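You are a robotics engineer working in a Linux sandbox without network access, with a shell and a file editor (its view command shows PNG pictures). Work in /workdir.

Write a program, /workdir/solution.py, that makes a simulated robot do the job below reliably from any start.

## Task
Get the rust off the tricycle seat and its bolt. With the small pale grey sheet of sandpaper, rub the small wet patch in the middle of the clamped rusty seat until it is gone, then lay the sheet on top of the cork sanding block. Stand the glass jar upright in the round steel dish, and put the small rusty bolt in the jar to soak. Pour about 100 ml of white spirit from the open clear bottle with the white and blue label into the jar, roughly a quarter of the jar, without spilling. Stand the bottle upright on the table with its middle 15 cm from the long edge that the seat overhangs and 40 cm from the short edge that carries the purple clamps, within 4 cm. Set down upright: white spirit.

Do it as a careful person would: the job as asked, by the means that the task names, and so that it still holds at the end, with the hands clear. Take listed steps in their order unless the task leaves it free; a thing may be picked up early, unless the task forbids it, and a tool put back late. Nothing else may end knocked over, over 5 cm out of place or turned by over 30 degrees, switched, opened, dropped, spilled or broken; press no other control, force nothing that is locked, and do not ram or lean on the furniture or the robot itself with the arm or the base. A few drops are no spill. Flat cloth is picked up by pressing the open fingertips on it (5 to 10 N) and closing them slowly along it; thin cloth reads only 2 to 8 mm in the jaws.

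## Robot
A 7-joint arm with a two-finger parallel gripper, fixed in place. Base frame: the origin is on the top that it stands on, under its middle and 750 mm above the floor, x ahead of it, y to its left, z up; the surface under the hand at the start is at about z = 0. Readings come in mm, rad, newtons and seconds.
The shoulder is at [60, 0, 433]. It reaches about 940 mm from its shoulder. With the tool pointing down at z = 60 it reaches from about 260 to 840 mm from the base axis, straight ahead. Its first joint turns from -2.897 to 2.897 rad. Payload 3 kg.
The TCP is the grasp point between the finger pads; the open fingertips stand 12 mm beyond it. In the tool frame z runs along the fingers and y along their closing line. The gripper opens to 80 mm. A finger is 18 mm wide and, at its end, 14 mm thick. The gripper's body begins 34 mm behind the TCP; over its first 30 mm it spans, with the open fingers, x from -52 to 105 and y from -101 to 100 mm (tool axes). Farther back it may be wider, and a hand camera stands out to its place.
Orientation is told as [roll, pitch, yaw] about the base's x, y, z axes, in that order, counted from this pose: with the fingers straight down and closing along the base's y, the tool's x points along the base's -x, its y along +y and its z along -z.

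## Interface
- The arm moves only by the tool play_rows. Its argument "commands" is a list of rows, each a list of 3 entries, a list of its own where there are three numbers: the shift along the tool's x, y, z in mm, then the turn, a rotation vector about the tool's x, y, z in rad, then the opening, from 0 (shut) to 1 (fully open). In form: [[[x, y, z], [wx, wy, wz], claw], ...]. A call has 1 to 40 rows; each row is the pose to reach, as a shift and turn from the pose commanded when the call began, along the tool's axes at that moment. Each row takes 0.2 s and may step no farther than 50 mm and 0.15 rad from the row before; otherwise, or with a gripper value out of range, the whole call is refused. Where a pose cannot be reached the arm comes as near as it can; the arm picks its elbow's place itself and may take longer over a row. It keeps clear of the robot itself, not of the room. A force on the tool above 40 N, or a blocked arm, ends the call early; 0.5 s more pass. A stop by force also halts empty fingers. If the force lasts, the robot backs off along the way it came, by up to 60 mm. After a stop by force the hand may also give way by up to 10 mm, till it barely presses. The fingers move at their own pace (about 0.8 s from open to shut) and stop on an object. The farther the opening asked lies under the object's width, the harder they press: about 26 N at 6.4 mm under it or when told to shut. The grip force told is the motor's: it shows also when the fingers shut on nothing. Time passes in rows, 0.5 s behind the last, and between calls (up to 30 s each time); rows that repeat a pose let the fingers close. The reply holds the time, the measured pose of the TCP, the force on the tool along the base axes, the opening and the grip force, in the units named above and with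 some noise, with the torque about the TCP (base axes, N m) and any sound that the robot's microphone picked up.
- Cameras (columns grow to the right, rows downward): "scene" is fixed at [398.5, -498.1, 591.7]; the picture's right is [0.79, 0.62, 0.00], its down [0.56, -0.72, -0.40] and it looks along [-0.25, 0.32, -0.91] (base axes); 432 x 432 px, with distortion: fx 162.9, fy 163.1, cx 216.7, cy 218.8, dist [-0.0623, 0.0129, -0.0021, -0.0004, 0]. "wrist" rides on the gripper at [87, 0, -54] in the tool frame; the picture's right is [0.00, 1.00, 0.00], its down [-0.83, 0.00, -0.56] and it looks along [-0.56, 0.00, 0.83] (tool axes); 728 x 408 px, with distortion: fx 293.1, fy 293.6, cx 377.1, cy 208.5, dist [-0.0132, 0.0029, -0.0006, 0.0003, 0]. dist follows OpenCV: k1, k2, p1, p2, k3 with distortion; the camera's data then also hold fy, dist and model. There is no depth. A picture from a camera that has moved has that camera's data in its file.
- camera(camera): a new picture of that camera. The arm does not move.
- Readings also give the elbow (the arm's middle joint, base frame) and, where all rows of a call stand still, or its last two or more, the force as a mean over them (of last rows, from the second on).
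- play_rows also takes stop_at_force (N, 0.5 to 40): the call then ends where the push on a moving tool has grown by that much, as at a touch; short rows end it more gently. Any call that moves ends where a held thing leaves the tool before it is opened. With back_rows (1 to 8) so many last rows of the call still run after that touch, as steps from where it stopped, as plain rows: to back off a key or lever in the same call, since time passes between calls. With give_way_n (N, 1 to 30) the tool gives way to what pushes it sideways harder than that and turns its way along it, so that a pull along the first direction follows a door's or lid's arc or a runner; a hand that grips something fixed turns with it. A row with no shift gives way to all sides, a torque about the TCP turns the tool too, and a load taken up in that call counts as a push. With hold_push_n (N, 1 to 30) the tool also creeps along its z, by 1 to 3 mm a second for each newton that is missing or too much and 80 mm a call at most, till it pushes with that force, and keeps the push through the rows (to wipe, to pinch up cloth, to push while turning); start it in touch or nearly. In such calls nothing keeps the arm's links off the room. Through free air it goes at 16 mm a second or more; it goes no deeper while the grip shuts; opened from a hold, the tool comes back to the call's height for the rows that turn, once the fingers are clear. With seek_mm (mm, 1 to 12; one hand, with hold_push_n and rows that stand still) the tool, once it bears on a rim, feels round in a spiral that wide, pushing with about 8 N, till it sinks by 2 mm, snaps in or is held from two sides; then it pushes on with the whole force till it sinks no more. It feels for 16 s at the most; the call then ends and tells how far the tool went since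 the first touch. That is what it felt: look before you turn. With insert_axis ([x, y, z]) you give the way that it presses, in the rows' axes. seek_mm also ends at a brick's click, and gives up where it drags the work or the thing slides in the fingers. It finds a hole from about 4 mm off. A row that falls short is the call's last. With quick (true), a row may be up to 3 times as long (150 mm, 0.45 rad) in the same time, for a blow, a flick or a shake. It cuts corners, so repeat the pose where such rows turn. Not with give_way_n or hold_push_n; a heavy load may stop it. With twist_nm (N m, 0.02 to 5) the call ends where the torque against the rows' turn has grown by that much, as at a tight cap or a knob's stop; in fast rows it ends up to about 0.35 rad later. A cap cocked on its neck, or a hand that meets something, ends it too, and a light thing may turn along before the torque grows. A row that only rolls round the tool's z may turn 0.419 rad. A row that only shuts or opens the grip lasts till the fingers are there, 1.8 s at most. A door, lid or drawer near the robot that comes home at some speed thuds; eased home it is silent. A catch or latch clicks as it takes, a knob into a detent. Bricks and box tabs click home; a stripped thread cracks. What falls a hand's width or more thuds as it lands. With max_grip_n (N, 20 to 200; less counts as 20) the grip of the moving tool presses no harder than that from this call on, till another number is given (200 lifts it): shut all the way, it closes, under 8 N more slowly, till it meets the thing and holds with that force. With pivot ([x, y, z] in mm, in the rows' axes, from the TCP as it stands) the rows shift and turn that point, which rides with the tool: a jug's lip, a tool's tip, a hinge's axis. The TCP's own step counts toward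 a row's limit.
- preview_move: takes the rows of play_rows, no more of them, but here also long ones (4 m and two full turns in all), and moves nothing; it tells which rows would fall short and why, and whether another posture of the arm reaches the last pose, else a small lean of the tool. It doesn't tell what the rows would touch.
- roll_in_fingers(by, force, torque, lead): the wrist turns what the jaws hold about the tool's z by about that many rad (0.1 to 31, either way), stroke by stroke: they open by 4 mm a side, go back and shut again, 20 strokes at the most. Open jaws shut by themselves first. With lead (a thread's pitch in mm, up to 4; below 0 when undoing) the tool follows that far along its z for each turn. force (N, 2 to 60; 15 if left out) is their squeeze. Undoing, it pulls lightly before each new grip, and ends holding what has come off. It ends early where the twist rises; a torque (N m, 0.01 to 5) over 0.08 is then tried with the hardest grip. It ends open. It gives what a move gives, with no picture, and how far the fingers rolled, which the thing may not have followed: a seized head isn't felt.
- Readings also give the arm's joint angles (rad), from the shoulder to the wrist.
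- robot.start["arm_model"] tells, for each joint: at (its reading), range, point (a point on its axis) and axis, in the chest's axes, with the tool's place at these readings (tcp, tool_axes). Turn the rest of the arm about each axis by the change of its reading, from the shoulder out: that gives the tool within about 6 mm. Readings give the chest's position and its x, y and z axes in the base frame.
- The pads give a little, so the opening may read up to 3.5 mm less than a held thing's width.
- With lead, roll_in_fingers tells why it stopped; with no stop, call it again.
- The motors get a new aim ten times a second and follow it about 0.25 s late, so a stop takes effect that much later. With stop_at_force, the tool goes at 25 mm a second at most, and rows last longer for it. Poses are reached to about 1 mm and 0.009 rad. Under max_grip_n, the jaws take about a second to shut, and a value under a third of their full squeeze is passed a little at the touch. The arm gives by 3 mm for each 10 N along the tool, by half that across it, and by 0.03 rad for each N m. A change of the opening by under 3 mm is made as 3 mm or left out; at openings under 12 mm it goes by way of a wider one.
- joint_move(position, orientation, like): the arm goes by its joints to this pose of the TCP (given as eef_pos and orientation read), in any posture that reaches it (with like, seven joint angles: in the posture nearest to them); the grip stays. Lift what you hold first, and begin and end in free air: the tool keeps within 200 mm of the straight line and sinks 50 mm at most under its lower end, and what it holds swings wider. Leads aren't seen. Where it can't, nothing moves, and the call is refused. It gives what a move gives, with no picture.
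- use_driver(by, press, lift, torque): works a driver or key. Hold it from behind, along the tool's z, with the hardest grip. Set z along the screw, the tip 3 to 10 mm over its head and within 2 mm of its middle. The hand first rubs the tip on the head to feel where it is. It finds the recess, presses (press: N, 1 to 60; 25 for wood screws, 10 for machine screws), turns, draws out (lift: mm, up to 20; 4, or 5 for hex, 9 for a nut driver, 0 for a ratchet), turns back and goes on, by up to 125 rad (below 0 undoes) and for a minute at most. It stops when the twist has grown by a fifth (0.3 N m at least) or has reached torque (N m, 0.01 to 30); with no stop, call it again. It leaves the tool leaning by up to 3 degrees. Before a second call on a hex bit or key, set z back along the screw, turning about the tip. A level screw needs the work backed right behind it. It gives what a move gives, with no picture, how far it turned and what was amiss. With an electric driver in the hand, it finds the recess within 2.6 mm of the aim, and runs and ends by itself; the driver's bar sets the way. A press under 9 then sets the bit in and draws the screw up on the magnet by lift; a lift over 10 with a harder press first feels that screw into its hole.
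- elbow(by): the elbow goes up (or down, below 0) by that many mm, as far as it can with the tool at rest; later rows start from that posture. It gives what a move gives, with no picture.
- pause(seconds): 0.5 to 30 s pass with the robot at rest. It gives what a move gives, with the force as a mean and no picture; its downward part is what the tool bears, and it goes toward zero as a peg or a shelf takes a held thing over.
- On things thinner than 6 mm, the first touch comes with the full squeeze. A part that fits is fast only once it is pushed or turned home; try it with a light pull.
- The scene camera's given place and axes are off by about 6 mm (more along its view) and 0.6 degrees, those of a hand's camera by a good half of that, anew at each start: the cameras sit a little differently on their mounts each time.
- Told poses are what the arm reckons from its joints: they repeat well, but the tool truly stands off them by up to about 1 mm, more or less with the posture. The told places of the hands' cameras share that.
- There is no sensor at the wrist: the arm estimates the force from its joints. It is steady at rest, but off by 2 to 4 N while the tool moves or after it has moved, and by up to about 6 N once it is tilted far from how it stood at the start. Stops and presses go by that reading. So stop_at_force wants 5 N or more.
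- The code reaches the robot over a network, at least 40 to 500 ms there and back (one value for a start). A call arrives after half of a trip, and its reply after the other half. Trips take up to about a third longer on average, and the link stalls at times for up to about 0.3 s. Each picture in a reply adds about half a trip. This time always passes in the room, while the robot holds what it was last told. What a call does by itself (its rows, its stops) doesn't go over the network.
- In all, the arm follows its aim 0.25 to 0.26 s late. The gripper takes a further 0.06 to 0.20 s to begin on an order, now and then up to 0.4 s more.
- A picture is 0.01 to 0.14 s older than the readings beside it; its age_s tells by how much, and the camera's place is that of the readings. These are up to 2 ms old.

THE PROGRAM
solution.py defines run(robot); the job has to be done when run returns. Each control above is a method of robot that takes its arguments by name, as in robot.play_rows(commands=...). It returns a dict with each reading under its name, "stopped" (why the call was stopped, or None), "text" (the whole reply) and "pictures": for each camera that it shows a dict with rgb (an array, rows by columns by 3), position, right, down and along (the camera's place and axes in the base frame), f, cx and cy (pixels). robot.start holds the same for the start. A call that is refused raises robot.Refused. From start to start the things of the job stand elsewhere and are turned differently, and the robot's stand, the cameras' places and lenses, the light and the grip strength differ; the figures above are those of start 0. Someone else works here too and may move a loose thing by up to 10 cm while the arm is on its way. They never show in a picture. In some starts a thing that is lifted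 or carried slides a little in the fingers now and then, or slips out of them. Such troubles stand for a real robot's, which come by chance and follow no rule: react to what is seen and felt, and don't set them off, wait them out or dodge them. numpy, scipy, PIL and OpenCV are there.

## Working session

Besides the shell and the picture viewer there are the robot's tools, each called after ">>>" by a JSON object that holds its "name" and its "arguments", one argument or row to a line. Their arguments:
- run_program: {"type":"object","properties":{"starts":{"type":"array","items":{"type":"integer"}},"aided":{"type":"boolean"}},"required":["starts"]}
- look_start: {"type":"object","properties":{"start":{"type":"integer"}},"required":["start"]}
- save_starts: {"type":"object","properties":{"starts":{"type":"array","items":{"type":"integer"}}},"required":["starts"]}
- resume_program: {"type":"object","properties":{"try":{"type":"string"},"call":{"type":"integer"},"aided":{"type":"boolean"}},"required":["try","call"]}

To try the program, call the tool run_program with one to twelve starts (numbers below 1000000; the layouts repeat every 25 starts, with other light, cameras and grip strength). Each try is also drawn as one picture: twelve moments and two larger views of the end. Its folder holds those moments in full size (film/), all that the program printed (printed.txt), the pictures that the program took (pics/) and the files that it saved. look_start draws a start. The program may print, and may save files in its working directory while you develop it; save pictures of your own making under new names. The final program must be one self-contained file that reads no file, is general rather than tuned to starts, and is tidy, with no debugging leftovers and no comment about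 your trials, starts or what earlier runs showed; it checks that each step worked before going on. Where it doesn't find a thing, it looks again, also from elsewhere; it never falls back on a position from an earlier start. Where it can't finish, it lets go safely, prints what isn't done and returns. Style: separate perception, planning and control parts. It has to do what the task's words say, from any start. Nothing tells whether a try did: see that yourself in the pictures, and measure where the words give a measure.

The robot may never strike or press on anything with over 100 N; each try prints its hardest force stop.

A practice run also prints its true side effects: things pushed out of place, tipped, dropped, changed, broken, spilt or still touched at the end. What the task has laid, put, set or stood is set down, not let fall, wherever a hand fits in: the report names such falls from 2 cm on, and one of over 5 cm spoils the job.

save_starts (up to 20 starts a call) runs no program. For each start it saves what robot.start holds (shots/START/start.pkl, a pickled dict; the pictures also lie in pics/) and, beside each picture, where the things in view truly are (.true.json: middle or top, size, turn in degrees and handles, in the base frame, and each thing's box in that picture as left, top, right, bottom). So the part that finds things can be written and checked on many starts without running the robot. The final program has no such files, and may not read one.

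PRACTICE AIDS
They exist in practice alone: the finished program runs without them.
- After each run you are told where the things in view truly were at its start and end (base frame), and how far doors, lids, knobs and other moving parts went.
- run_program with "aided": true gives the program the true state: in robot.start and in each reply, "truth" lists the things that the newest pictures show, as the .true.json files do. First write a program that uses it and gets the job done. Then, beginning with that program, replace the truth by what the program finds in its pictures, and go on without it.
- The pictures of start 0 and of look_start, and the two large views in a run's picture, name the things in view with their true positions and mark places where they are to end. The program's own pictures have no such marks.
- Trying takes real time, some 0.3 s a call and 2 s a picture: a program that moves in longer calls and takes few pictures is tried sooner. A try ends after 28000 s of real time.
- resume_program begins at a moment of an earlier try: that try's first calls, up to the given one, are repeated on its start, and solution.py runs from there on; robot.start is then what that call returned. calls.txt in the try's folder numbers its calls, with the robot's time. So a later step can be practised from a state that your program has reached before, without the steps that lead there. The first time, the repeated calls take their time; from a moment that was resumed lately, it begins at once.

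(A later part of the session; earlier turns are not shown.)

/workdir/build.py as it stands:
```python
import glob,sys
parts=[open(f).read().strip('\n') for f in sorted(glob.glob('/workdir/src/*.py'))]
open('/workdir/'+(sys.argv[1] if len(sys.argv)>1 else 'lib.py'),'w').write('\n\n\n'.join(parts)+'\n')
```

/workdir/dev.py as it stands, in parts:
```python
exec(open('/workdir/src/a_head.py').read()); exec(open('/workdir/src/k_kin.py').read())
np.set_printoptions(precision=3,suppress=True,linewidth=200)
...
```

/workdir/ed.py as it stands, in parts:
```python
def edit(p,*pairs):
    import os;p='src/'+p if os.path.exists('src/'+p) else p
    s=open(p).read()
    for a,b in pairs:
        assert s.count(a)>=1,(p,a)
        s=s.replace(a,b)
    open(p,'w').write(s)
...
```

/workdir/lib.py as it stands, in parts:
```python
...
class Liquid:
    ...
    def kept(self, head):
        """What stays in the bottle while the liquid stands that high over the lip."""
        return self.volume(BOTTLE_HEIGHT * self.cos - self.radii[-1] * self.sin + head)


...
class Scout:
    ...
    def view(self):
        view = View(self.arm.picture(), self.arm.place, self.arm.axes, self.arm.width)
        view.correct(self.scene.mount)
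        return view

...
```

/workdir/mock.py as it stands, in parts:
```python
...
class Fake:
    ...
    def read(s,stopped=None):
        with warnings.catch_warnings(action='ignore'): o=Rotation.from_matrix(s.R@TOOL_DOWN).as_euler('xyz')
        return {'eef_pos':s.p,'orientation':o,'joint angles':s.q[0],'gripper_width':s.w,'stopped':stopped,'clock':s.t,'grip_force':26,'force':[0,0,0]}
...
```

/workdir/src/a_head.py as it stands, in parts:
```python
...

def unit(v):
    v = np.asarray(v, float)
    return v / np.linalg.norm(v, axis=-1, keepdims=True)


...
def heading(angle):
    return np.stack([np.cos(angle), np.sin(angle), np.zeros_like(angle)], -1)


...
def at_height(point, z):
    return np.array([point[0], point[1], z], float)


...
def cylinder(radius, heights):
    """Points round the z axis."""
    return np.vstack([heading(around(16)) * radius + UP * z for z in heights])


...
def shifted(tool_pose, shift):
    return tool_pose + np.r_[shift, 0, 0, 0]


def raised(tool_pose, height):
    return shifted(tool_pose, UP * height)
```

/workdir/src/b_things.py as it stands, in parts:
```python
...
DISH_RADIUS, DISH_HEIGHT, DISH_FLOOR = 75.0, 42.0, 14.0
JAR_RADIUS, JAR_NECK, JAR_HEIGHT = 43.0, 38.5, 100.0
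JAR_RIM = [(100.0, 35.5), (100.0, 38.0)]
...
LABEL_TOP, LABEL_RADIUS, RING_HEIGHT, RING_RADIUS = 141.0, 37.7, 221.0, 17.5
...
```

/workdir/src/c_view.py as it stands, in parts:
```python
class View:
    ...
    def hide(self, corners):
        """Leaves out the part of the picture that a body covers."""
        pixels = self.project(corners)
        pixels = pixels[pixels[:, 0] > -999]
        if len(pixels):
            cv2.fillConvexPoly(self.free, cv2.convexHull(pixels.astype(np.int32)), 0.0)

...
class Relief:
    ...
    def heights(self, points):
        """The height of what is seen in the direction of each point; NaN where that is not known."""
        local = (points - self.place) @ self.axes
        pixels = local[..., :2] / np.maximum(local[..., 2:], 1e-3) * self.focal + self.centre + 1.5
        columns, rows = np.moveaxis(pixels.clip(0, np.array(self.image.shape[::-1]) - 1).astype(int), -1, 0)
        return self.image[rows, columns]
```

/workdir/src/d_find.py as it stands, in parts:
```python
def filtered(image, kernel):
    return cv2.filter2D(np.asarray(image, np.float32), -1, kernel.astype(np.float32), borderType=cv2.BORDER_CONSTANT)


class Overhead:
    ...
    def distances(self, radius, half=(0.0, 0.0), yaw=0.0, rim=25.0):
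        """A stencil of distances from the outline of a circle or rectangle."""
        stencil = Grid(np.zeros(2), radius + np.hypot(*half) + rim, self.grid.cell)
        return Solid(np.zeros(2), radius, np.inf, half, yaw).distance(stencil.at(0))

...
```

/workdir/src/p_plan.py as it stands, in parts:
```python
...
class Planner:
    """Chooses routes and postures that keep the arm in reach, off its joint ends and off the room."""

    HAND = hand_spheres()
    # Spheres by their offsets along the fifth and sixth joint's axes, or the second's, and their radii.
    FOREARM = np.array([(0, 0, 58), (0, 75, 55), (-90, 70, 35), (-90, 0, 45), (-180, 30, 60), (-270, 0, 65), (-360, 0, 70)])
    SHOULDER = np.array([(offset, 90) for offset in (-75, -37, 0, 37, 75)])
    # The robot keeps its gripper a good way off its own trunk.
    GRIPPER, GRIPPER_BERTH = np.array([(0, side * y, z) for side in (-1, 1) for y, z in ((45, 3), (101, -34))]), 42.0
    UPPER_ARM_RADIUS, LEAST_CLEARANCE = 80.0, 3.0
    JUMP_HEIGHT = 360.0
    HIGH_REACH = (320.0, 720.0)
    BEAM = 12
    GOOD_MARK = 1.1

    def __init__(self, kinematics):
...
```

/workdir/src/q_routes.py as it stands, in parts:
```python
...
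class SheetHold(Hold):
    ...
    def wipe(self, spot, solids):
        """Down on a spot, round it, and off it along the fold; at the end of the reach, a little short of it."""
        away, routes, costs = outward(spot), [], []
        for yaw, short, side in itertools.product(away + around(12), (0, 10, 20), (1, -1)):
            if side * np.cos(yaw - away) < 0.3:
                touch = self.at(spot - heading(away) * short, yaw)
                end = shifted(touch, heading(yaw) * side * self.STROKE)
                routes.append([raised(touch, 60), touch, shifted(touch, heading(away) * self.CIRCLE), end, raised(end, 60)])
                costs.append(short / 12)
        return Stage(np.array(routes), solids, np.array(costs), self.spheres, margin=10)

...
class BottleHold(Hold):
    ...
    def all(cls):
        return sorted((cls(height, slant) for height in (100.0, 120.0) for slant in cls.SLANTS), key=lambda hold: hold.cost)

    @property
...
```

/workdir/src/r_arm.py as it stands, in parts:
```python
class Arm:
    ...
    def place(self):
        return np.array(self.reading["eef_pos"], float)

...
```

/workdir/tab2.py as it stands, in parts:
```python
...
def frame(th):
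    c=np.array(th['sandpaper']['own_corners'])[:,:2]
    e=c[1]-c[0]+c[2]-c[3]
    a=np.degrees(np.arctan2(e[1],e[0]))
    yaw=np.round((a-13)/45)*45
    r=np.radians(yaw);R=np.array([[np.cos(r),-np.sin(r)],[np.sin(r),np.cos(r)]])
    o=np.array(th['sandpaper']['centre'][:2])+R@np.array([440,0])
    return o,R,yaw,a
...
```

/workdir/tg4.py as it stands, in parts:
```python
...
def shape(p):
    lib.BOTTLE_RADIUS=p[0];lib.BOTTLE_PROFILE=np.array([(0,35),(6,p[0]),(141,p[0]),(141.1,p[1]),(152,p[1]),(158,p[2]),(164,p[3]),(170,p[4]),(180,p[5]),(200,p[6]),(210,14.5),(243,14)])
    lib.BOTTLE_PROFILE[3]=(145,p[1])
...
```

```bash
cd /workdir && cat src/c_view.py src/d_find.py; sed -n '1,/^class Patch/p;/^class Clutter/,$p' src/e_room.py
```

```text
class View:
    """A picture of the wrist camera, with the place and axes that the camera had."""

    def __init__(self, picture, hand_place, hand_axes, opening):
        self.rgb = np.asarray(picture["rgb"], np.float32)
        self.focal = np.array([picture["f"], picture.get("fy", picture["f"])])
        self.centre = np.array([picture["cx"], picture["cy"]])
        self.distortion = picture.get("dist", [0.0] * 5)
        self.told_place = np.array(picture["position"], float)
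        self.told_axes = Rotation.from_matrix(np.array([picture[k] for k in ("right", "down", "along")]).T).as_matrix()
        self.hand_place, self.hand_axes = hand_place, hand_axes
        self.correct(np.zeros(6))
        self.free = np.ones(self.rgb.shape[:2], np.float32)
        for side in (-1, 1):
            self.hide(self.at_hand([(x * half, side * (opening / 2 + y), z) for x in (-1, 1)
                                    for half, z, thick in ((13, TIP + 3, 19), (18, -30, 40)) for y in (-4, thick)]))

    def mounted(self, mount):
        """Place and axes of a camera that sits off its told mount by a shift and a turn."""
        return (self.told_place + self.told_axes @ mount[:3],
                self.told_axes @ Rotation.from_rotvec(mount[3:]).as_matrix())

    def correct(self, mount):
        self.place, self.axes = self.mounted(mount)

    def project(self, points):
        """Pixel columns and rows; far off the picture for points that the camera cannot see."""
        local = (points - self.place) @ self.axes
        x, y = np.moveaxis(local[..., :2] / np.maximum(local[..., 2:], 1e-3), -1, 0).clip(-3, 3)
        k1, k2, p1, p2, _ = self.distortion
        square = x * x + y * y
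        gain = 1 + k1 * square + k2 * square ** 2
        bent = np.stack([x * gain + 2 * p1 * x * y + p2 * (square + 2 * x * x),
                         y * gain + 2 * p2 * x * y + p1 * (square + 2 * y * y)], -1)
        return np.where(local[..., 2:] > 1, bent * self.focal + self.centre, -1000.0)

    def at_hand(self, points):
        """Points in tool axes, turned into the base frame."""
        return self.hand_place + np.asarray(points) @ self.hand_axes.T

    def placed(self, bottle):
        """A bottle's pose, turned from tool axes into the base frame."""
        return BottlePose(self.at_hand(bottle.middle), bottle.axis @ self.hand_axes.T)

    def hide(self, corners):
        """Leaves out the part of the picture that a body covers."""
        pixels = self.project(corners)
        pixels = pixels[pixels[:, 0] > -999]
        if len(pixels):
            cv2.fillConvexPoly(self.free, cv2.convexHull(pixels.astype(np.int32)), 0.0)

    def past(self, solids):
        """The same view without the parts that some round things cover."""
        view = copy.copy(self)
        view.free = self.free.copy()
        for solid in solids:
            view.hide(at_height(solid.place, 0) + cylinder(solid.radius + 3, (solid.place[2], min(solid.top, LABEL_TOP))))
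        return view

    def sample(self, image, points):
        """The image's values where the points appear."""
        pixels = self.project(points).astype(np.float32)
        rows = pixels.reshape(-1, pixels.shape[-2], 2)
        values = cv2.remap(image, rows[..., 0], rows[..., 1], cv2.INTER_LINEAR, borderMode=cv2.BORDER_REPLICATE)
        return values.reshape(points.shape[:-1] + image.shape[2:])

    def sees(self, points):
        """Whether the points are in the picture, and hidden neither by the fingers nor by the robot's plate."""
        pixels = self.project(points)
        inside = ((pixels > 1) & (pixels < np.array(self.rgb.shape[1::-1]) - 2)).all(-1)
        return inside & (self.sample(self.free, points) > 0.99) & ~behind_plate(self.place, points)

    def sharpness(self, points):
        """Pixels for each mm across the line of sight."""
        return self.focal[0] / np.maximum((points - self.place) @ self.axes[:, 2], 1)

    @cached_property
    def shade(self):
        """Logarithm of the brightness: contrasts in it do not depend on the light."""
        return np.log(self.rgb.mean(2) + 8)

    @cached_property
    def tint(self):
        """Red against green and blue against green, as logarithms."""
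        logs = np.log(cv2.GaussianBlur(self.rgb, (0, 0), 0.8) + 8)
        return logs[..., [0, 2]] - logs[..., 1:2]


def behind_plate(eye, points):
    low, high = (PLATE_CORNERS - eye)[:, None] / ((points - eye).reshape(-1, 3) + 1e-9)
    enter, leave = np.minimum(low, high).max(1), np.maximum(low, high).min(1)
    return ((enter < leave) & (enter > 0) & (enter < 1)).reshape(points.shape[:-1])


class Grid:
    """Square cells on a level plane round a middle; rows run along x and columns along y."""

    def __init__(self, middle, half, cell):
        count = int(np.ceil(half / cell))
        steps = np.arange(-count, count + 1) * cell
        self.cell, self.shape = cell, (len(steps), len(steps))
        self.corner = np.asarray(middle[:2], float) + steps[0]
        self.xy = np.asarray(middle[:2], float) + np.stack(np.meshgrid(steps, steps, indexing="ij"), -1)

    def at(self, z):
        return np.dstack([self.xy, np.full(self.shape, float(z))])

    def index(self, points):
        """Rows and columns of the cells that hold the points, or of the nearest at the border."""
        cells = np.rint((points[..., :2] - self.corner) / self.cell).astype(int).clip(0, self.shape[0] - 1)
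        return cells[..., 0], cells[..., 1]

    def best(self, score):
        cell = np.unravel_index(np.argmax(score), self.shape)
        return at_height(self.xy[cell], 0), float(score[cell])


def blur(image, sigma):
    return cv2.GaussianBlur(np.asarray(image, np.float32), (0, 0), sigma)


def grain(image, sigma):
    """Fine detail of even contrast, as bytes."""
    detail = blur(image, 0.7) - blur(image, sigma)
    detail /= np.sqrt(blur(detail ** 2, 2 * sigma)) + 0.008
    return np.clip(128 + 50 * detail, 0, 255).astype(np.uint8)


def find_mount(views, grid):
    """How the camera sits off its told mount: so that the marks on the bench agree between the views."""
    ground = grid.at(0)
    plans = [grain(view.sample(view.shade, ground), 4) for view in views]
    clear = [ndimage.binary_erosion(view.sees(ground) & (np.linalg.norm(ground - view.place, axis=2) < 750),
                                    iterations=10) for view in views]
    matches = []
    for i, j in itertools.combinations(range(len(views)), 2):
        marks = cv2.goodFeaturesToTrack(plans[i], 150, 0.05, 12, mask=(clear[i] & clear[j]).astype(np.uint8),
                                        blockSize=9)
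        if marks is None:
            continue
        found, kept, error = cv2.calcOpticalFlowPyrLK(plans[i], plans[j], marks, None, winSize=(21, 21), maxLevel=2)
        kept = (kept[:, 0] > 0) & (error[:, 0] < 22) & (np.abs(found - marks).max((1, 2)) * grid.cell < 20)
        spots = [np.c_[grid.corner + cells[kept, 0, ::-1] * grid.cell, np.zeros(kept.sum())] for cells in (marks, found)]
        matches.append([(views[k], (spot - views[k].place) @ views[k].axes) for k, spot in zip((i, j), spots)])

    def on_bench(view, rays, mount):
        place, axes = view.mounted(mount)
        rays = rays @ axes.T
        return place[:2] - rays[:, :2] * place[2] / rays[:, 2:]

    def misfit(mount):
        gaps = [(on_bench(*first, mount) - on_bench(*second, mount)).ravel() for first, second in matches]
        return np.concatenate(gaps + [mount / MOUNT_PLAY])

    mount = np.zeros(6)
    for tolerance in (3.0, 0.6):
        mount = least_squares(misfit, mount, loss="cauchy", f_scale=tolerance, x_scale=MOUNT_PLAY).x
    return mount


class Relief:
    """The heights of the surfaces that two views from side by side show."""

    SHIFTS = 128

    def __init__(self, first, second):
        if (second.place - first.place) @ first.axes[:, 0] < 0:
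            first, second = second, first
        base = second.place - first.place
        down = unit(np.cross(first.axes[:, 2] + second.axes[:, 2], base))
        self.place, self.axes = first.place, np.array([unit(base), down, np.cross(unit(base), down)]).T
        self.focal, self.centre = first.focal[0], first.centre + [self.SHIFTS, 0]
        pixels = np.dstack(np.meshgrid(np.arange(first.rgb.shape[1] + self.SHIFTS), np.arange(first.rgb.shape[0])))
        rays = np.dstack([(pixels - self.centre) / self.focal, np.ones(pixels.shape[:2])]) @ self.axes.T
        images = [grain(view.sample(view.shade, view.place + 150 * rays), 3) for view in (first, second)]
        matcher = cv2.StereoSGBM_create(0, self.SHIFTS, 7, P1=400, P2=3200, disp12MaxDiff=1, preFilterCap=63,
                                        uniquenessRatio=12, speckleWindowSize=120, speckleRange=1)
        shift = matcher.compute(*images) / 16
        points = first.place + rays * (self.focal * np.linalg.norm(base) / np.maximum(shift, 1))[..., None]
        known = (shift > 2) & (rays[..., 2] < -0.1) & first.sees(points) & second.sees(points)
        self.image = np.pad(np.where(known, points[..., 2], np.nan), 1, constant_values=np.nan)

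    def heights(self, points):
        """The height of what is seen in the direction of each point; NaN where that is not known."""
        local = (points - self.place) @ self.axes
        pixels = local[..., :2] / np.maximum(local[..., 2:], 1e-3) * self.focal + self.centre + 1.5
        columns, rows = np.moveaxis(pixels.clip(0, np.array(self.image.shape[::-1]) - 1).astype(int), -1, 0)
        return self.image[rows, columns]
def filtered(image, kernel):
    return cv2.filter2D(np.asarray(image, np.float32), -1, kernel.astype(np.float32), borderType=cv2.BORDER_CONSTANT)


class Overhead:
    """What some views show on level planes, as maps over a grid, and how well shapes fit there."""

    def __init__(self, views, grid, reliefs=()):
        self.views, self.grid, self.reliefs = views, grid, reliefs
        self.allowed, self.favour = np.ones(grid.shape, bool), 0.0
        self.maps = {}

    def best(self, score):
        """The allowed place with the highest score, and that score."""
        return self.grid.best(np.where(self.allowed, score + self.favour, -1))

    @cached_property
    def detail(self):
        """The most pixels for each mm that a view has of the bench's top."""
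        ground = self.grid.at(0)
        return np.max([view.sees(ground) * view.sharpness(ground) for view in self.views], 0)

    def level(self, z, tolerance=10.0):
        """Near 1 where stereo finds a surface at this height, near -1 where it finds another, else 0."""
        if (z, tolerance) not in self.maps:
            points = self.grid.at(z)
            gaps = np.array([np.abs(relief.heights(points) - z) for relief in self.reliefs]).reshape(-1, *self.grid.shape)
            agree, differ = (gaps <= tolerance).sum(0), (gaps > tolerance).sum(0)
            self.maps[z, tolerance] = (agree - differ) / (agree + differ + 0.5)
        return self.maps[z, tolerance]

    def doubt(self, z, region):
        """How firmly stereo denies a surface at this height over the region."""
        return np.maximum(-filtered(self.level(z), region / region.sum()), 0)

    def fused(self, z, measure):
        """The views' weighted mean of a measure on the plane z, and where that plane is seen."""
        if (z, measure) not in self.maps:
            points = self.grid.at(z)
            total, weight = 0.0, np.full(self.grid.shape, 1e-9)
            for view in self.views:
                steepness = (view.place[2] - z) / np.linalg.norm(points - view.place, axis=2)
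                share = view.sees(points) * (steepness > 0.2) * steepness * view.sharpness(points) ** 2
                if share.any():
                    total, weight = total + share * measure(view, points, self.grid.cell), weight + share
            self.maps[z, measure] = total / weight, weight > 1e-6
        return self.maps[z, measure]

    def distances(self, radius, half=(0.0, 0.0), yaw=0.0, rim=25.0):
        """A stencil of distances from the outline of a circle or rectangle."""
        stencil = Grid(np.zeros(2), radius + np.hypot(*half) + rim, self.grid.cell)
        return Solid(np.zeros(2), radius, np.inf, half, yaw).distance(stencil.at(0))

    def outline(self, z, distances):
        """For each cell, from 0 to 1: how much of the outline shows as edges, if its middle lies there."""
        edges, seen = self.fused(z, edge_directions)
        band = np.exp(-0.5 * (distances / max(self.grid.cell, 1.0)) ** 2)
        along_x, along_y = np.gradient(distances, self.grid.cell)
        normals = band * (along_x + 1j * along_y) ** 2 / band.sum()
        agreement = filtered(edges.real, normals.real) + filtered(edges.imag, normals.imag)
        return agreement / np.maximum(filtered(seen, band / band.sum()), 0.7)

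    def mean(self, z, measure, region):
        values, seen = self.fused(z, measure)
        usual = np.median(values[seen]) if seen.any() else 0.0
        return usual + filtered((values - usual) * seen, region) / np.maximum(filtered(seen, region), 0.3 * region.sum())

    def contrast(self, z, measure, distances, side=True):
        """How much a measure inside the outline exceeds that next to it."""
        return self.mean(z, measure, distances < -1) - self.mean(z, measure, (distances > 2) & (distances < 12) & side)

    def circles(self, heights_and_radii):
        return np.mean([self.outline(z, self.distances(r, rim=8)) for z, r in heights_and_radii], 0)

    def best_turned(self, score):
        """Place, yaw and score of the best fit of a shape that may be turned any way."""
        def fits(yaws):
            return max(((*self.best(score(yaw)), yaw) for yaw in yaws), key=lambda fit: fit[1])
        place, best, yaw = fits(fits(around(48)[:24])[2] + np.arange(-4, 5) * DEG)
        return place, yaw, best


def edge_directions(view, points, cell):
    """Edges as complex numbers with twice their normal's angle; strong and faint ones count alike."""
    layers = blur(view.sample(np.dstack([view.shade, 1.5 * view.tint]), points), 0.7)
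    along_x, along_y = np.gradient(layers, axis=(0, 1))
    slopes = (along_x + 1j * along_y) / np.minimum(view.sharpness(points) * cell, 1.5)[..., None]
    return (slopes ** 2).sum(2) / ((np.abs(slopes) ** 2).sum(2) + 0.03 ** 2)


def brightness(view, points, cell):
    return view.sample(view.shade, points)


def greyness(view, points, cell):
    """Blue against red: low on wood, rust and cork."""
    return view.sample(view.tint, points) @ [-1.0, 1.0]


def redness(view, points, cell):
    return view.sample(view.tint, points)[..., 0]


def purple(view, points, cell):
    red, blue = np.moveaxis(view.sample(view.tint, points), -1, 0)
    return (red > 0.15) & (blue > 0.06) & (red > blue - 0.1)


def speckle(view, points, cell):
    """Fine detail that runs in no direction."""
    return np.minimum(np.sqrt(view.sample(cv2.cornerMinEigenVal(view.shade, 5), points)), 0.05)


def mottle(view, points, cell):
    """Changes of greyness that run in no direction, from 0 to 1."""
    along_x, along_y = np.gradient(blur(greyness(view, points, cell), 1.2 / cell), cell)
    xx, xy, yy = (blur(product, 4 / cell) for product in (along_x ** 2, along_x * along_y, along_y ** 2))
    return np.minimum(np.sqrt((xx + yy - np.hypot(xx - yy, 2 * xy)).clip(0)) / 0.014, 1)


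def spot_darkness(view, points, cell):
    shade = view.sample(view.shade, points)
    size = int(16 / cell) | 1
    surround = cv2.morphologyEx(blur(shade, 1 / cell), cv2.MORPH_CLOSE,
                                cv2.getStructuringElement(cv2.MORPH_ELLIPSE, (size, size)))
    return np.minimum(surround - shade, 0.7)


def find_jar(overhead, foot=0.0):
    rim, bands = (overhead.circles([(foot + z, radius) for z, radius in rings]) for rings in (JAR_RIM, JAR_BANDS))
    place, score = overhead.best(0.6 * rim + 0.4 * bands)
    return Solid(at_height(place, foot), JAR_RADIUS, foot + JAR_HEIGHT), score


def find_dish(overhead):
    rim = overhead.circles([(DISH_HEIGHT, DISH_RADIUS)])
    steel = overhead.contrast(DISH_HEIGHT, greyness, overhead.distances(DISH_RADIUS))
    place, score = overhead.best(rim + 0.3 * np.clip(steel, 0, 0.5))
    return Solid(place, DISH_RADIUS, DISH_HEIGHT, wall=5.0), score


def find_bottle(overhead):
    label = overhead.circles([(LABEL_TOP, BOTTLE_RADIUS + 0.5)])
    ring = overhead.distances(RING_RADIUS - 1.5)
    red = overhead.mean(RING_HEIGHT, redness, np.abs(ring) < 2) - overhead.mean(RING_HEIGHT, redness, ring < -5)
    neck = overhead.circles([(RING_HEIGHT, RING_RADIUS), (BOTTLE_HEIGHT, BOTTLE_NECK - 0.5)])
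    place, score = overhead.best(0.5 * label + 0.4 * neck + 0.3 * np.minimum(red, 0.5))
    return Solid(place, BOTTLE_RADIUS, BOTTLE_HEIGHT), score


def find_block(overhead):
    half, top = np.array(BLOCK_SIZE[:2]) / 2, BLOCK_SIZE[2]

    def score(yaw):
        shape = overhead.distances(0, half, yaw)
        return (overhead.outline(top, shape) + 20 * overhead.contrast(top, speckle, shape)
                - overhead.doubt(top, shape < 0))
    place, yaw, best = overhead.best_turned(score)
    return Solid(place, 0.0, top, half, yaw), best


def find_sheet(overhead, foot=0.0):
    """The sheet lying flat; where it is expected, it may also be shortened by a ridge."""
    def score(half, yaw):
        shape = overhead.distances(0, half, yaw)
        along_x, along_y = np.gradient(shape)
        sides = np.rint((np.arctan2(along_y, along_x) - yaw) / (np.pi / 2)) % 4
        grey = np.sort([overhead.contrast(foot, greyness, shape, sides == side) for side in range(4)], 0)[:2].mean(0)
        dark = np.maximum(-overhead.contrast(foot, brightness, shape) - 0.25, 0)
        plain = np.maximum(0.7 - overhead.mean(foot, mottle, shape < 0), 0)
        flaws = dark + plain + overhead.mean(foot, purple, shape < 0) + overhead.doubt(foot, shape < 0)
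        return overhead.outline(foot, shape) + 2.5 * np.minimum(grey, 0.15) - flaws
    flat = np.array(SHEET_SIZE) / 2
    fits = [overhead.best_turned(partial(score, flat))]
    if np.any(overhead.favour):
        fits.append(overhead.best_turned(lambda yaw: score(flat - (5.5, 0), yaw) - (overhead.favour == 0)))
    place, yaw, best = max(fits, key=lambda fit: fit[2])
    return Solid(at_height(place, foot), 0.0, foot + 1, flat, yaw), best


def correlation(image, template, window):
    """How well the template, within a window, explains the image round each cell; faint likenesses count less."""
    window = window / window.sum()
    template = template - (template * window).sum()
    spread = filtered(image ** 2, window) - filtered(image, window) ** 2
    return filtered(image, template * window) / np.sqrt((template ** 2 * window).sum() * (spread.clip(0) + 0.08 ** 2))


def backdrop(image):
    """The image without its small spots; the edges of large stains stay."""
    levels = np.rint((image - image.min()) * 80).clip(0, 255).astype(np.uint8)
    return cv2.medianBlur(levels, 41) / 80 + image.min()


def bolt_likeness(view, middles, axes):
    """For each axis, from head to tip, and each of some middles close together: how like a bolt it looks there."""
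    cell, middle = 0.7, middles.mean((0, 1))
    across = np.linalg.svd((middle - view.place)[None])[2][1:]
    plane, stencil = Grid(np.zeros(2), 40, cell), Grid(np.zeros(2), 24, cell).xy
    dark, red = (measure(view, middle + plane.xy @ across, cell) for measure in (brightness, redness))
    image = np.minimum((backdrop(dark) - dark).clip(0) + np.abs(2 * red - backdrop(2 * red)), 0.9)
    cells = np.moveaxis(((middles - middle) @ across.T - plane.corner) / cell, -1, 0)
    scores = []
    for axis in axes @ across.T:
        spheres = [(-12.5, 5.4)] + [(offset, 3.0) for offset in np.linspace(-10, 13, 12)]
        outside = np.min([np.linalg.norm(stencil - offset * axis, axis=2) - radius for offset, radius in spheres], 0)
        template = blur(outside < 0, max(0.8 / view.sharpness(middle) / cell, 0.7))
        scores.append(ndimage.map_coordinates(correlation(image, template, outside < 6), cells, order=1))
    return np.array(scores)


def fit_bolt(overhead, near, lying):
    grid = Grid(near, 13, 0.7)
    middles, axes = (grid.at(4.0), heading(around(24))) if lying else (grid.at(BOLT_HEIGHT / 2), UP[None])
    middle = middles.mean((0, 1))
    views = [view for view in overhead.views if view.sees(middle + cylinder(7, [0])).all()]
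    views = sorted(views, key=lambda view: np.linalg.norm(view.place - middle))[:10]
    if not views:
        return None, -1.0
    scores = np.sort([bolt_likeness(view, middles, axes) for view in views], 0)[-4:].mean(0)
    axis = axes[scores.max((1, 2)).argmax()]
    place, score = grid.best(scores.max(0))
    if lying:
        return Solid(place, 6.0, 10.0, (BOLT_HEIGHT / 2 - 6, 0.0), float(bearing(axis))), score - 0.05
    return Solid(place, 6.0, BOLT_HEIGHT), score


def find_bolt(overhead):
    """Tries the bolt's silhouette, standing and lying, on the darkest small spots."""
    disc, fits = overhead.distances(3.0, rim=3) <= 0, []
    doubt = overhead.doubt(0.0, overhead.distances(25.0) < 0)
    for lying, heights, count in ((False, (2.0, 11.0, 20.0), 20), (True, (4.0,), 8)):
        dark = np.mean([overhead.mean(z, spot_darkness, disc) for z in heights], 0) - doubt
        for _ in range(count):
            near, _ = overhead.best(dark)
            fits.append(fit_bolt(overhead, near, lying))
            dark[np.linalg.norm(overhead.grid.xy - near[:2], axis=2) < 15] = -1
    bolt, score = max(fits, key=lambda fit: fit[1])
    return bolt or Solid(near, 6.0, BOLT_HEIGHT), score
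@dataclass
class Corner:
    """The bench's corner by the seat; length and width point along its edges, into the top."""
    place: np.ndarray
    length: np.ndarray
    width: np.ndarray

    def spot(self, from_long_edge, from_short_edge):
        return self.place + self.width * from_long_edge + self.length * from_short_edge

    @property
    def work_area(self):
        """The middle of the bench's end by the seat."""
        return self.spot(290.0, 290.0)

    def inside(self, points):
        """The distance from the nearest of the long edges and the short one; negative beyond them."""
        along, across = (points - self.place) @ self.length, (points - self.place) @ self.width
        return np.min([along, across, BENCH_WIDTH - across], 0)


def find_clamps(overhead):
    share = overhead.mean(CLAMP_TOP - 10, purple, overhead.distances(10.0) < 0)
    place, score = overhead.grid.best(share)
    near = (np.linalg.norm(overhead.grid.xy - place[:2], axis=2) < 220) & (share > 0.4 * score)
    if not near.any():
        return place, 0.0
    cells = overhead.grid.xy[near]
    return at_height((cells.min(0) + cells.max(0)) / 2, 0), score


def find_corner(overhead, clamps):
    """Two square lines next to the clamps, with the top on one side of them and depth on the other."""
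    edges, top = overhead.fused(0.0, edge_directions)[0], overhead.level(0.0, 60.0)
    offsets, bins = overhead.grid.at(0) - clamps, np.arange(-330.5, 331)

    def profile(values, yaw, cells):
        sums = np.histogram(offsets[cells] @ heading(yaw), bins, weights=values[cells])[0]
        return ndimage.gaussian_filter1d(sums, overhead.grid.cell) * overhead.grid.cell ** 2

    def lines(yaw, cells):
        return profile((edges * np.exp(-2j * yaw)).real, yaw, cells)

    def edge(inward, onward, farthest):
        along = offsets @ heading(onward)
        strip = (along > 100) & (along < 500)
        step = ndimage.correlate1d(profile(top, inward, strip), np.r_[-np.ones(60), np.ones(60)] / 120)
        score = np.sqrt(lines(inward, strip).clip(0) * step.clip(0)) / 400 * (np.abs(bins[1:]) < farthest)
        return score.max(), heading(inward) * (bins[score.argmax()] + 0.5)

    def fit(length, width):
        (short, start), (long, side) = edge(length, width, 50), edge(width, length, 260)
        return Corner(clamps + start + side, heading(length), heading(width)), min(short, long) + 0.2 * max(short, long)

    strong = np.abs(edges) > 0.4
    square = max(around(720)[:180], key=lambda yaw: lines(yaw, strong).max() + lines(yaw + np.pi / 2, strong).max())
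    return max((fit(yaw, yaw + hand * np.pi / 2) for yaw in square + around(4) for hand in (1, -1)), key=lambda f: f[1])


def find_seat(overhead, clamps):
    """The middle of the raised plate next to the clamps; the score is its share of a seat's area."""
    grid = overhead.grid
    raised_cells = blur(overhead.level(SEAT_TOP, 8.0) - overhead.level(0.0, 8.0), 8 / grid.cell) > 0.05
    raised_cells &= np.linalg.norm(grid.xy - clamps[:2], axis=2) < 260
    body = ndimage.binary_opening(ndimage.binary_fill_holes(raised_cells), overhead.distances(30.0, rim=0) < 0)
    labels, count = ndimage.label(body)
    if not count:
        return clamps, 0.0
    cells = grid.xy[labels == 1 + np.argmax(np.bincount(labels.ravel())[1:])]
    return at_height(cells.mean(0), SEAT_TOP), len(cells) * grid.cell ** 2 / SEAT_AREA


def wet_look(view, points, cell):
    """A film of liquid veils the rust in grey, and does not darken it."""
    return greyness(view, points, cell) + 0.3 * view.sample(view.shade, points)


class Patch:
class Clutter:
    """Whatever else stands on the bench: the room that stereo shows to be taken, or does not show to be free."""

    CELL = 10.0
    IGNORED = 35.0
    top = 300.0

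    def __init__(self, reliefs, corner, known):
        self.grid = Grid(corner.work_area, 720, self.CELL)
        levels = np.arange(self.IGNORED, self.top, self.CELL)
        points = np.stack([self.grid.at(z) for z in levels], 2)
        hits, passes = np.zeros((2, *points.shape[:3]))
        for relief in reliefs:
            under = levels - relief.heights(points)
            hits += np.abs(under) <= self.CELL
            passes += under > self.CELL
        ground = self.grid.at(0)
        bare = blur(Overhead([], self.grid, reliefs).level(0.0, 20.0), 1.0) > 0.25
        unseen = (hits + passes == 0) & (~bare & (corner.inside(ground) > 0))[..., None]
        taken = (hits > passes) | ndimage.binary_opening(unseen, np.ones((3, 3, 3)))
        for solid in known:
            taken[replace(solid, wall=np.inf).distance(ground) < 30] = False
        groups = ndimage.label(taken)[0]
        taken &= np.isin(groups, groups[..., 0]) & (np.bincount(groups.ravel()) >= 25)[groups]
        self.raise_to((taken * levels).max(2))

    def raise_to(self, tops):
        columns = tops[..., None] >= np.arange(self.IGNORED, self.top + 150, self.CELL)
        self.tops, self.room = tops, ndimage.distance_transform_edt(~columns, self.CELL) - self.CELL / 2

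    def covers(self, points):
        return self.distance(points * [1, 1, 0] + UP * self.IGNORED) < -1

    def give_up(self, thing):
        """Frees the place of a thing that was taken for clutter."""
        near = replace(thing, wall=np.inf).distance(self.grid.at(0)) < 30
        self.raise_to(np.where(near, 0, self.tops))

    def distance(self, points):
        cells = (points - np.r_[self.grid.corner, self.IGNORED]) / self.CELL
        return ndimage.map_coordinates(self.room, cells.reshape(-1, 3).T, order=1, mode="nearest").reshape(cells.shape[:-1])
```

```bash
cd /workdir && export OMP_NUM_THREADS=1 OPENBLAS_NUM_THREADS=1 && python - <<'E'
from ed import *
def banner(f,title):
    p='/workdir/src/'+f;s=open(p).read()
    open(p,'w').write(f"# {'-'*118}\n# {title}\n# {'-'*118}\n\n"+s)
s=open('/workdir/src/a_head.py').read()
open('/workdir/src/a_head.py','w').write('''"""Rubs the wet patch off the tricycle seat and puts its bolt to soak in white spirit.

Perception makes out the bench and its things from pictures of the wrist camera, planning chooses holds, routes and
postures, and control drives the arm through the steps of the job and checks each of them.
Lengths are in mm, angles in rad, forces in N and volumes in ml; places are in the robot's base frame.
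"""
'''+s)
edit('a_head.py',('''def unit(v):''','''def unit(v):'''))
banner('b_things.py','The job and the sizes of its things')
banner('c_view.py','Perception')
banner('k_kin.py','Planning')
banner('r_arm.py','Control')
edit('b_things.py',('JAR_RADIUS, JAR_NECK, JAR_HEIGHT = 43.0, 38.5, 100.0','JAR_RADIUS, JAR_HEIGHT = 43.0, 100.0'))
edit('c_view.py',
('''            view.hide(at_height(solid.place, 0) + cylinder(solid.radius + 3, (solid.place[2], min(solid.top, LABEL_TOP))))
''','''            heights = (solid.place[2], min(solid.top, LABEL_TOP))
            view.hide(at_height(solid.place, 0) + cylinder(solid.radius + 3, heights))
'''),
('''        spots = [np.c_[grid.corner + cells[kept, 0, ::-1] * grid.cell, np.zeros(kept.sum())] for cells in (marks, found)]
''','''        spots = [np.c_[grid.corner + cells[kept, 0, ::-1] * grid.cell, np.zeros(kept.sum())]
                 for cells in (marks, found)]
'''))
edit('d_find.py',
('''            gaps = np.array([np.abs(relief.heights(points) - z) for relief in self.reliefs]).reshape(-1, *self.grid.shape)
''','''            gaps = np.abs(np.reshape([relief.heights(points) for relief in self.reliefs], (-1, *self.grid.shape)) - z)
'''),
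('''        return usual + filtered((values - usual) * seen, region) / np.maximum(filtered(seen, region), 0.3 * region.sum())
''','''        weight = np.maximum(filtered(seen, region), 0.3 * region.sum())
        return usual + filtered((values - usual) * seen, region) / weight
'''))
edit('e_room.py',
('''        return ndimage.map_coordinates(self.room, cells.reshape(-1, 3).T, order=1, mode="nearest").reshape(cells.shape[:-1])''',
'''        distances = ndimage.map_coordinates(self.room, cells.reshape(-1, 3).T, order=1, mode="nearest")
        return distances.reshape(cells.shape[:-1])'''))
edit('p_plan.py',
('''    FOREARM = np.array([(0, 0, 58), (0, 75, 55), (-90, 70, 35), (-90, 0, 45), (-180, 30, 60), (-270, 0, 65), (-360, 0, 70)])
''','''    FOREARM = np.array([(0, 0, 58), (0, 75, 55), (-90, 70, 35), (-90, 0, 45), (-180, 30, 60), (-270, 0, 65),
                        (-360, 0, 70)])
'''))
edit('q_routes.py',
('''                routes.append([raised(touch, 60), touch, shifted(touch, heading(away) * self.CIRCLE), end, raised(end, 60)])
''','''                farthest = shifted(touch, heading(away) * self.CIRCLE)
                routes.append([raised(touch, 60), touch, farthest, end, raised(end, 60)])
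'''),
('''        return sorted((cls(height, slant) for height in (100.0, 120.0) for slant in cls.SLANTS), key=lambda hold: hold.cost)
''','''        holds = [cls(height, slant) for height in (100.0, 120.0) for slant in cls.SLANTS]
        return sorted(holds, key=lambda hold: hold.cost)
'''))
E
awk 'length>120{print FILENAME":"FNR": "length}' src/*.py; python build.py && python build.py solution.py && python -c "import solution"
```

```text
(no output)
```

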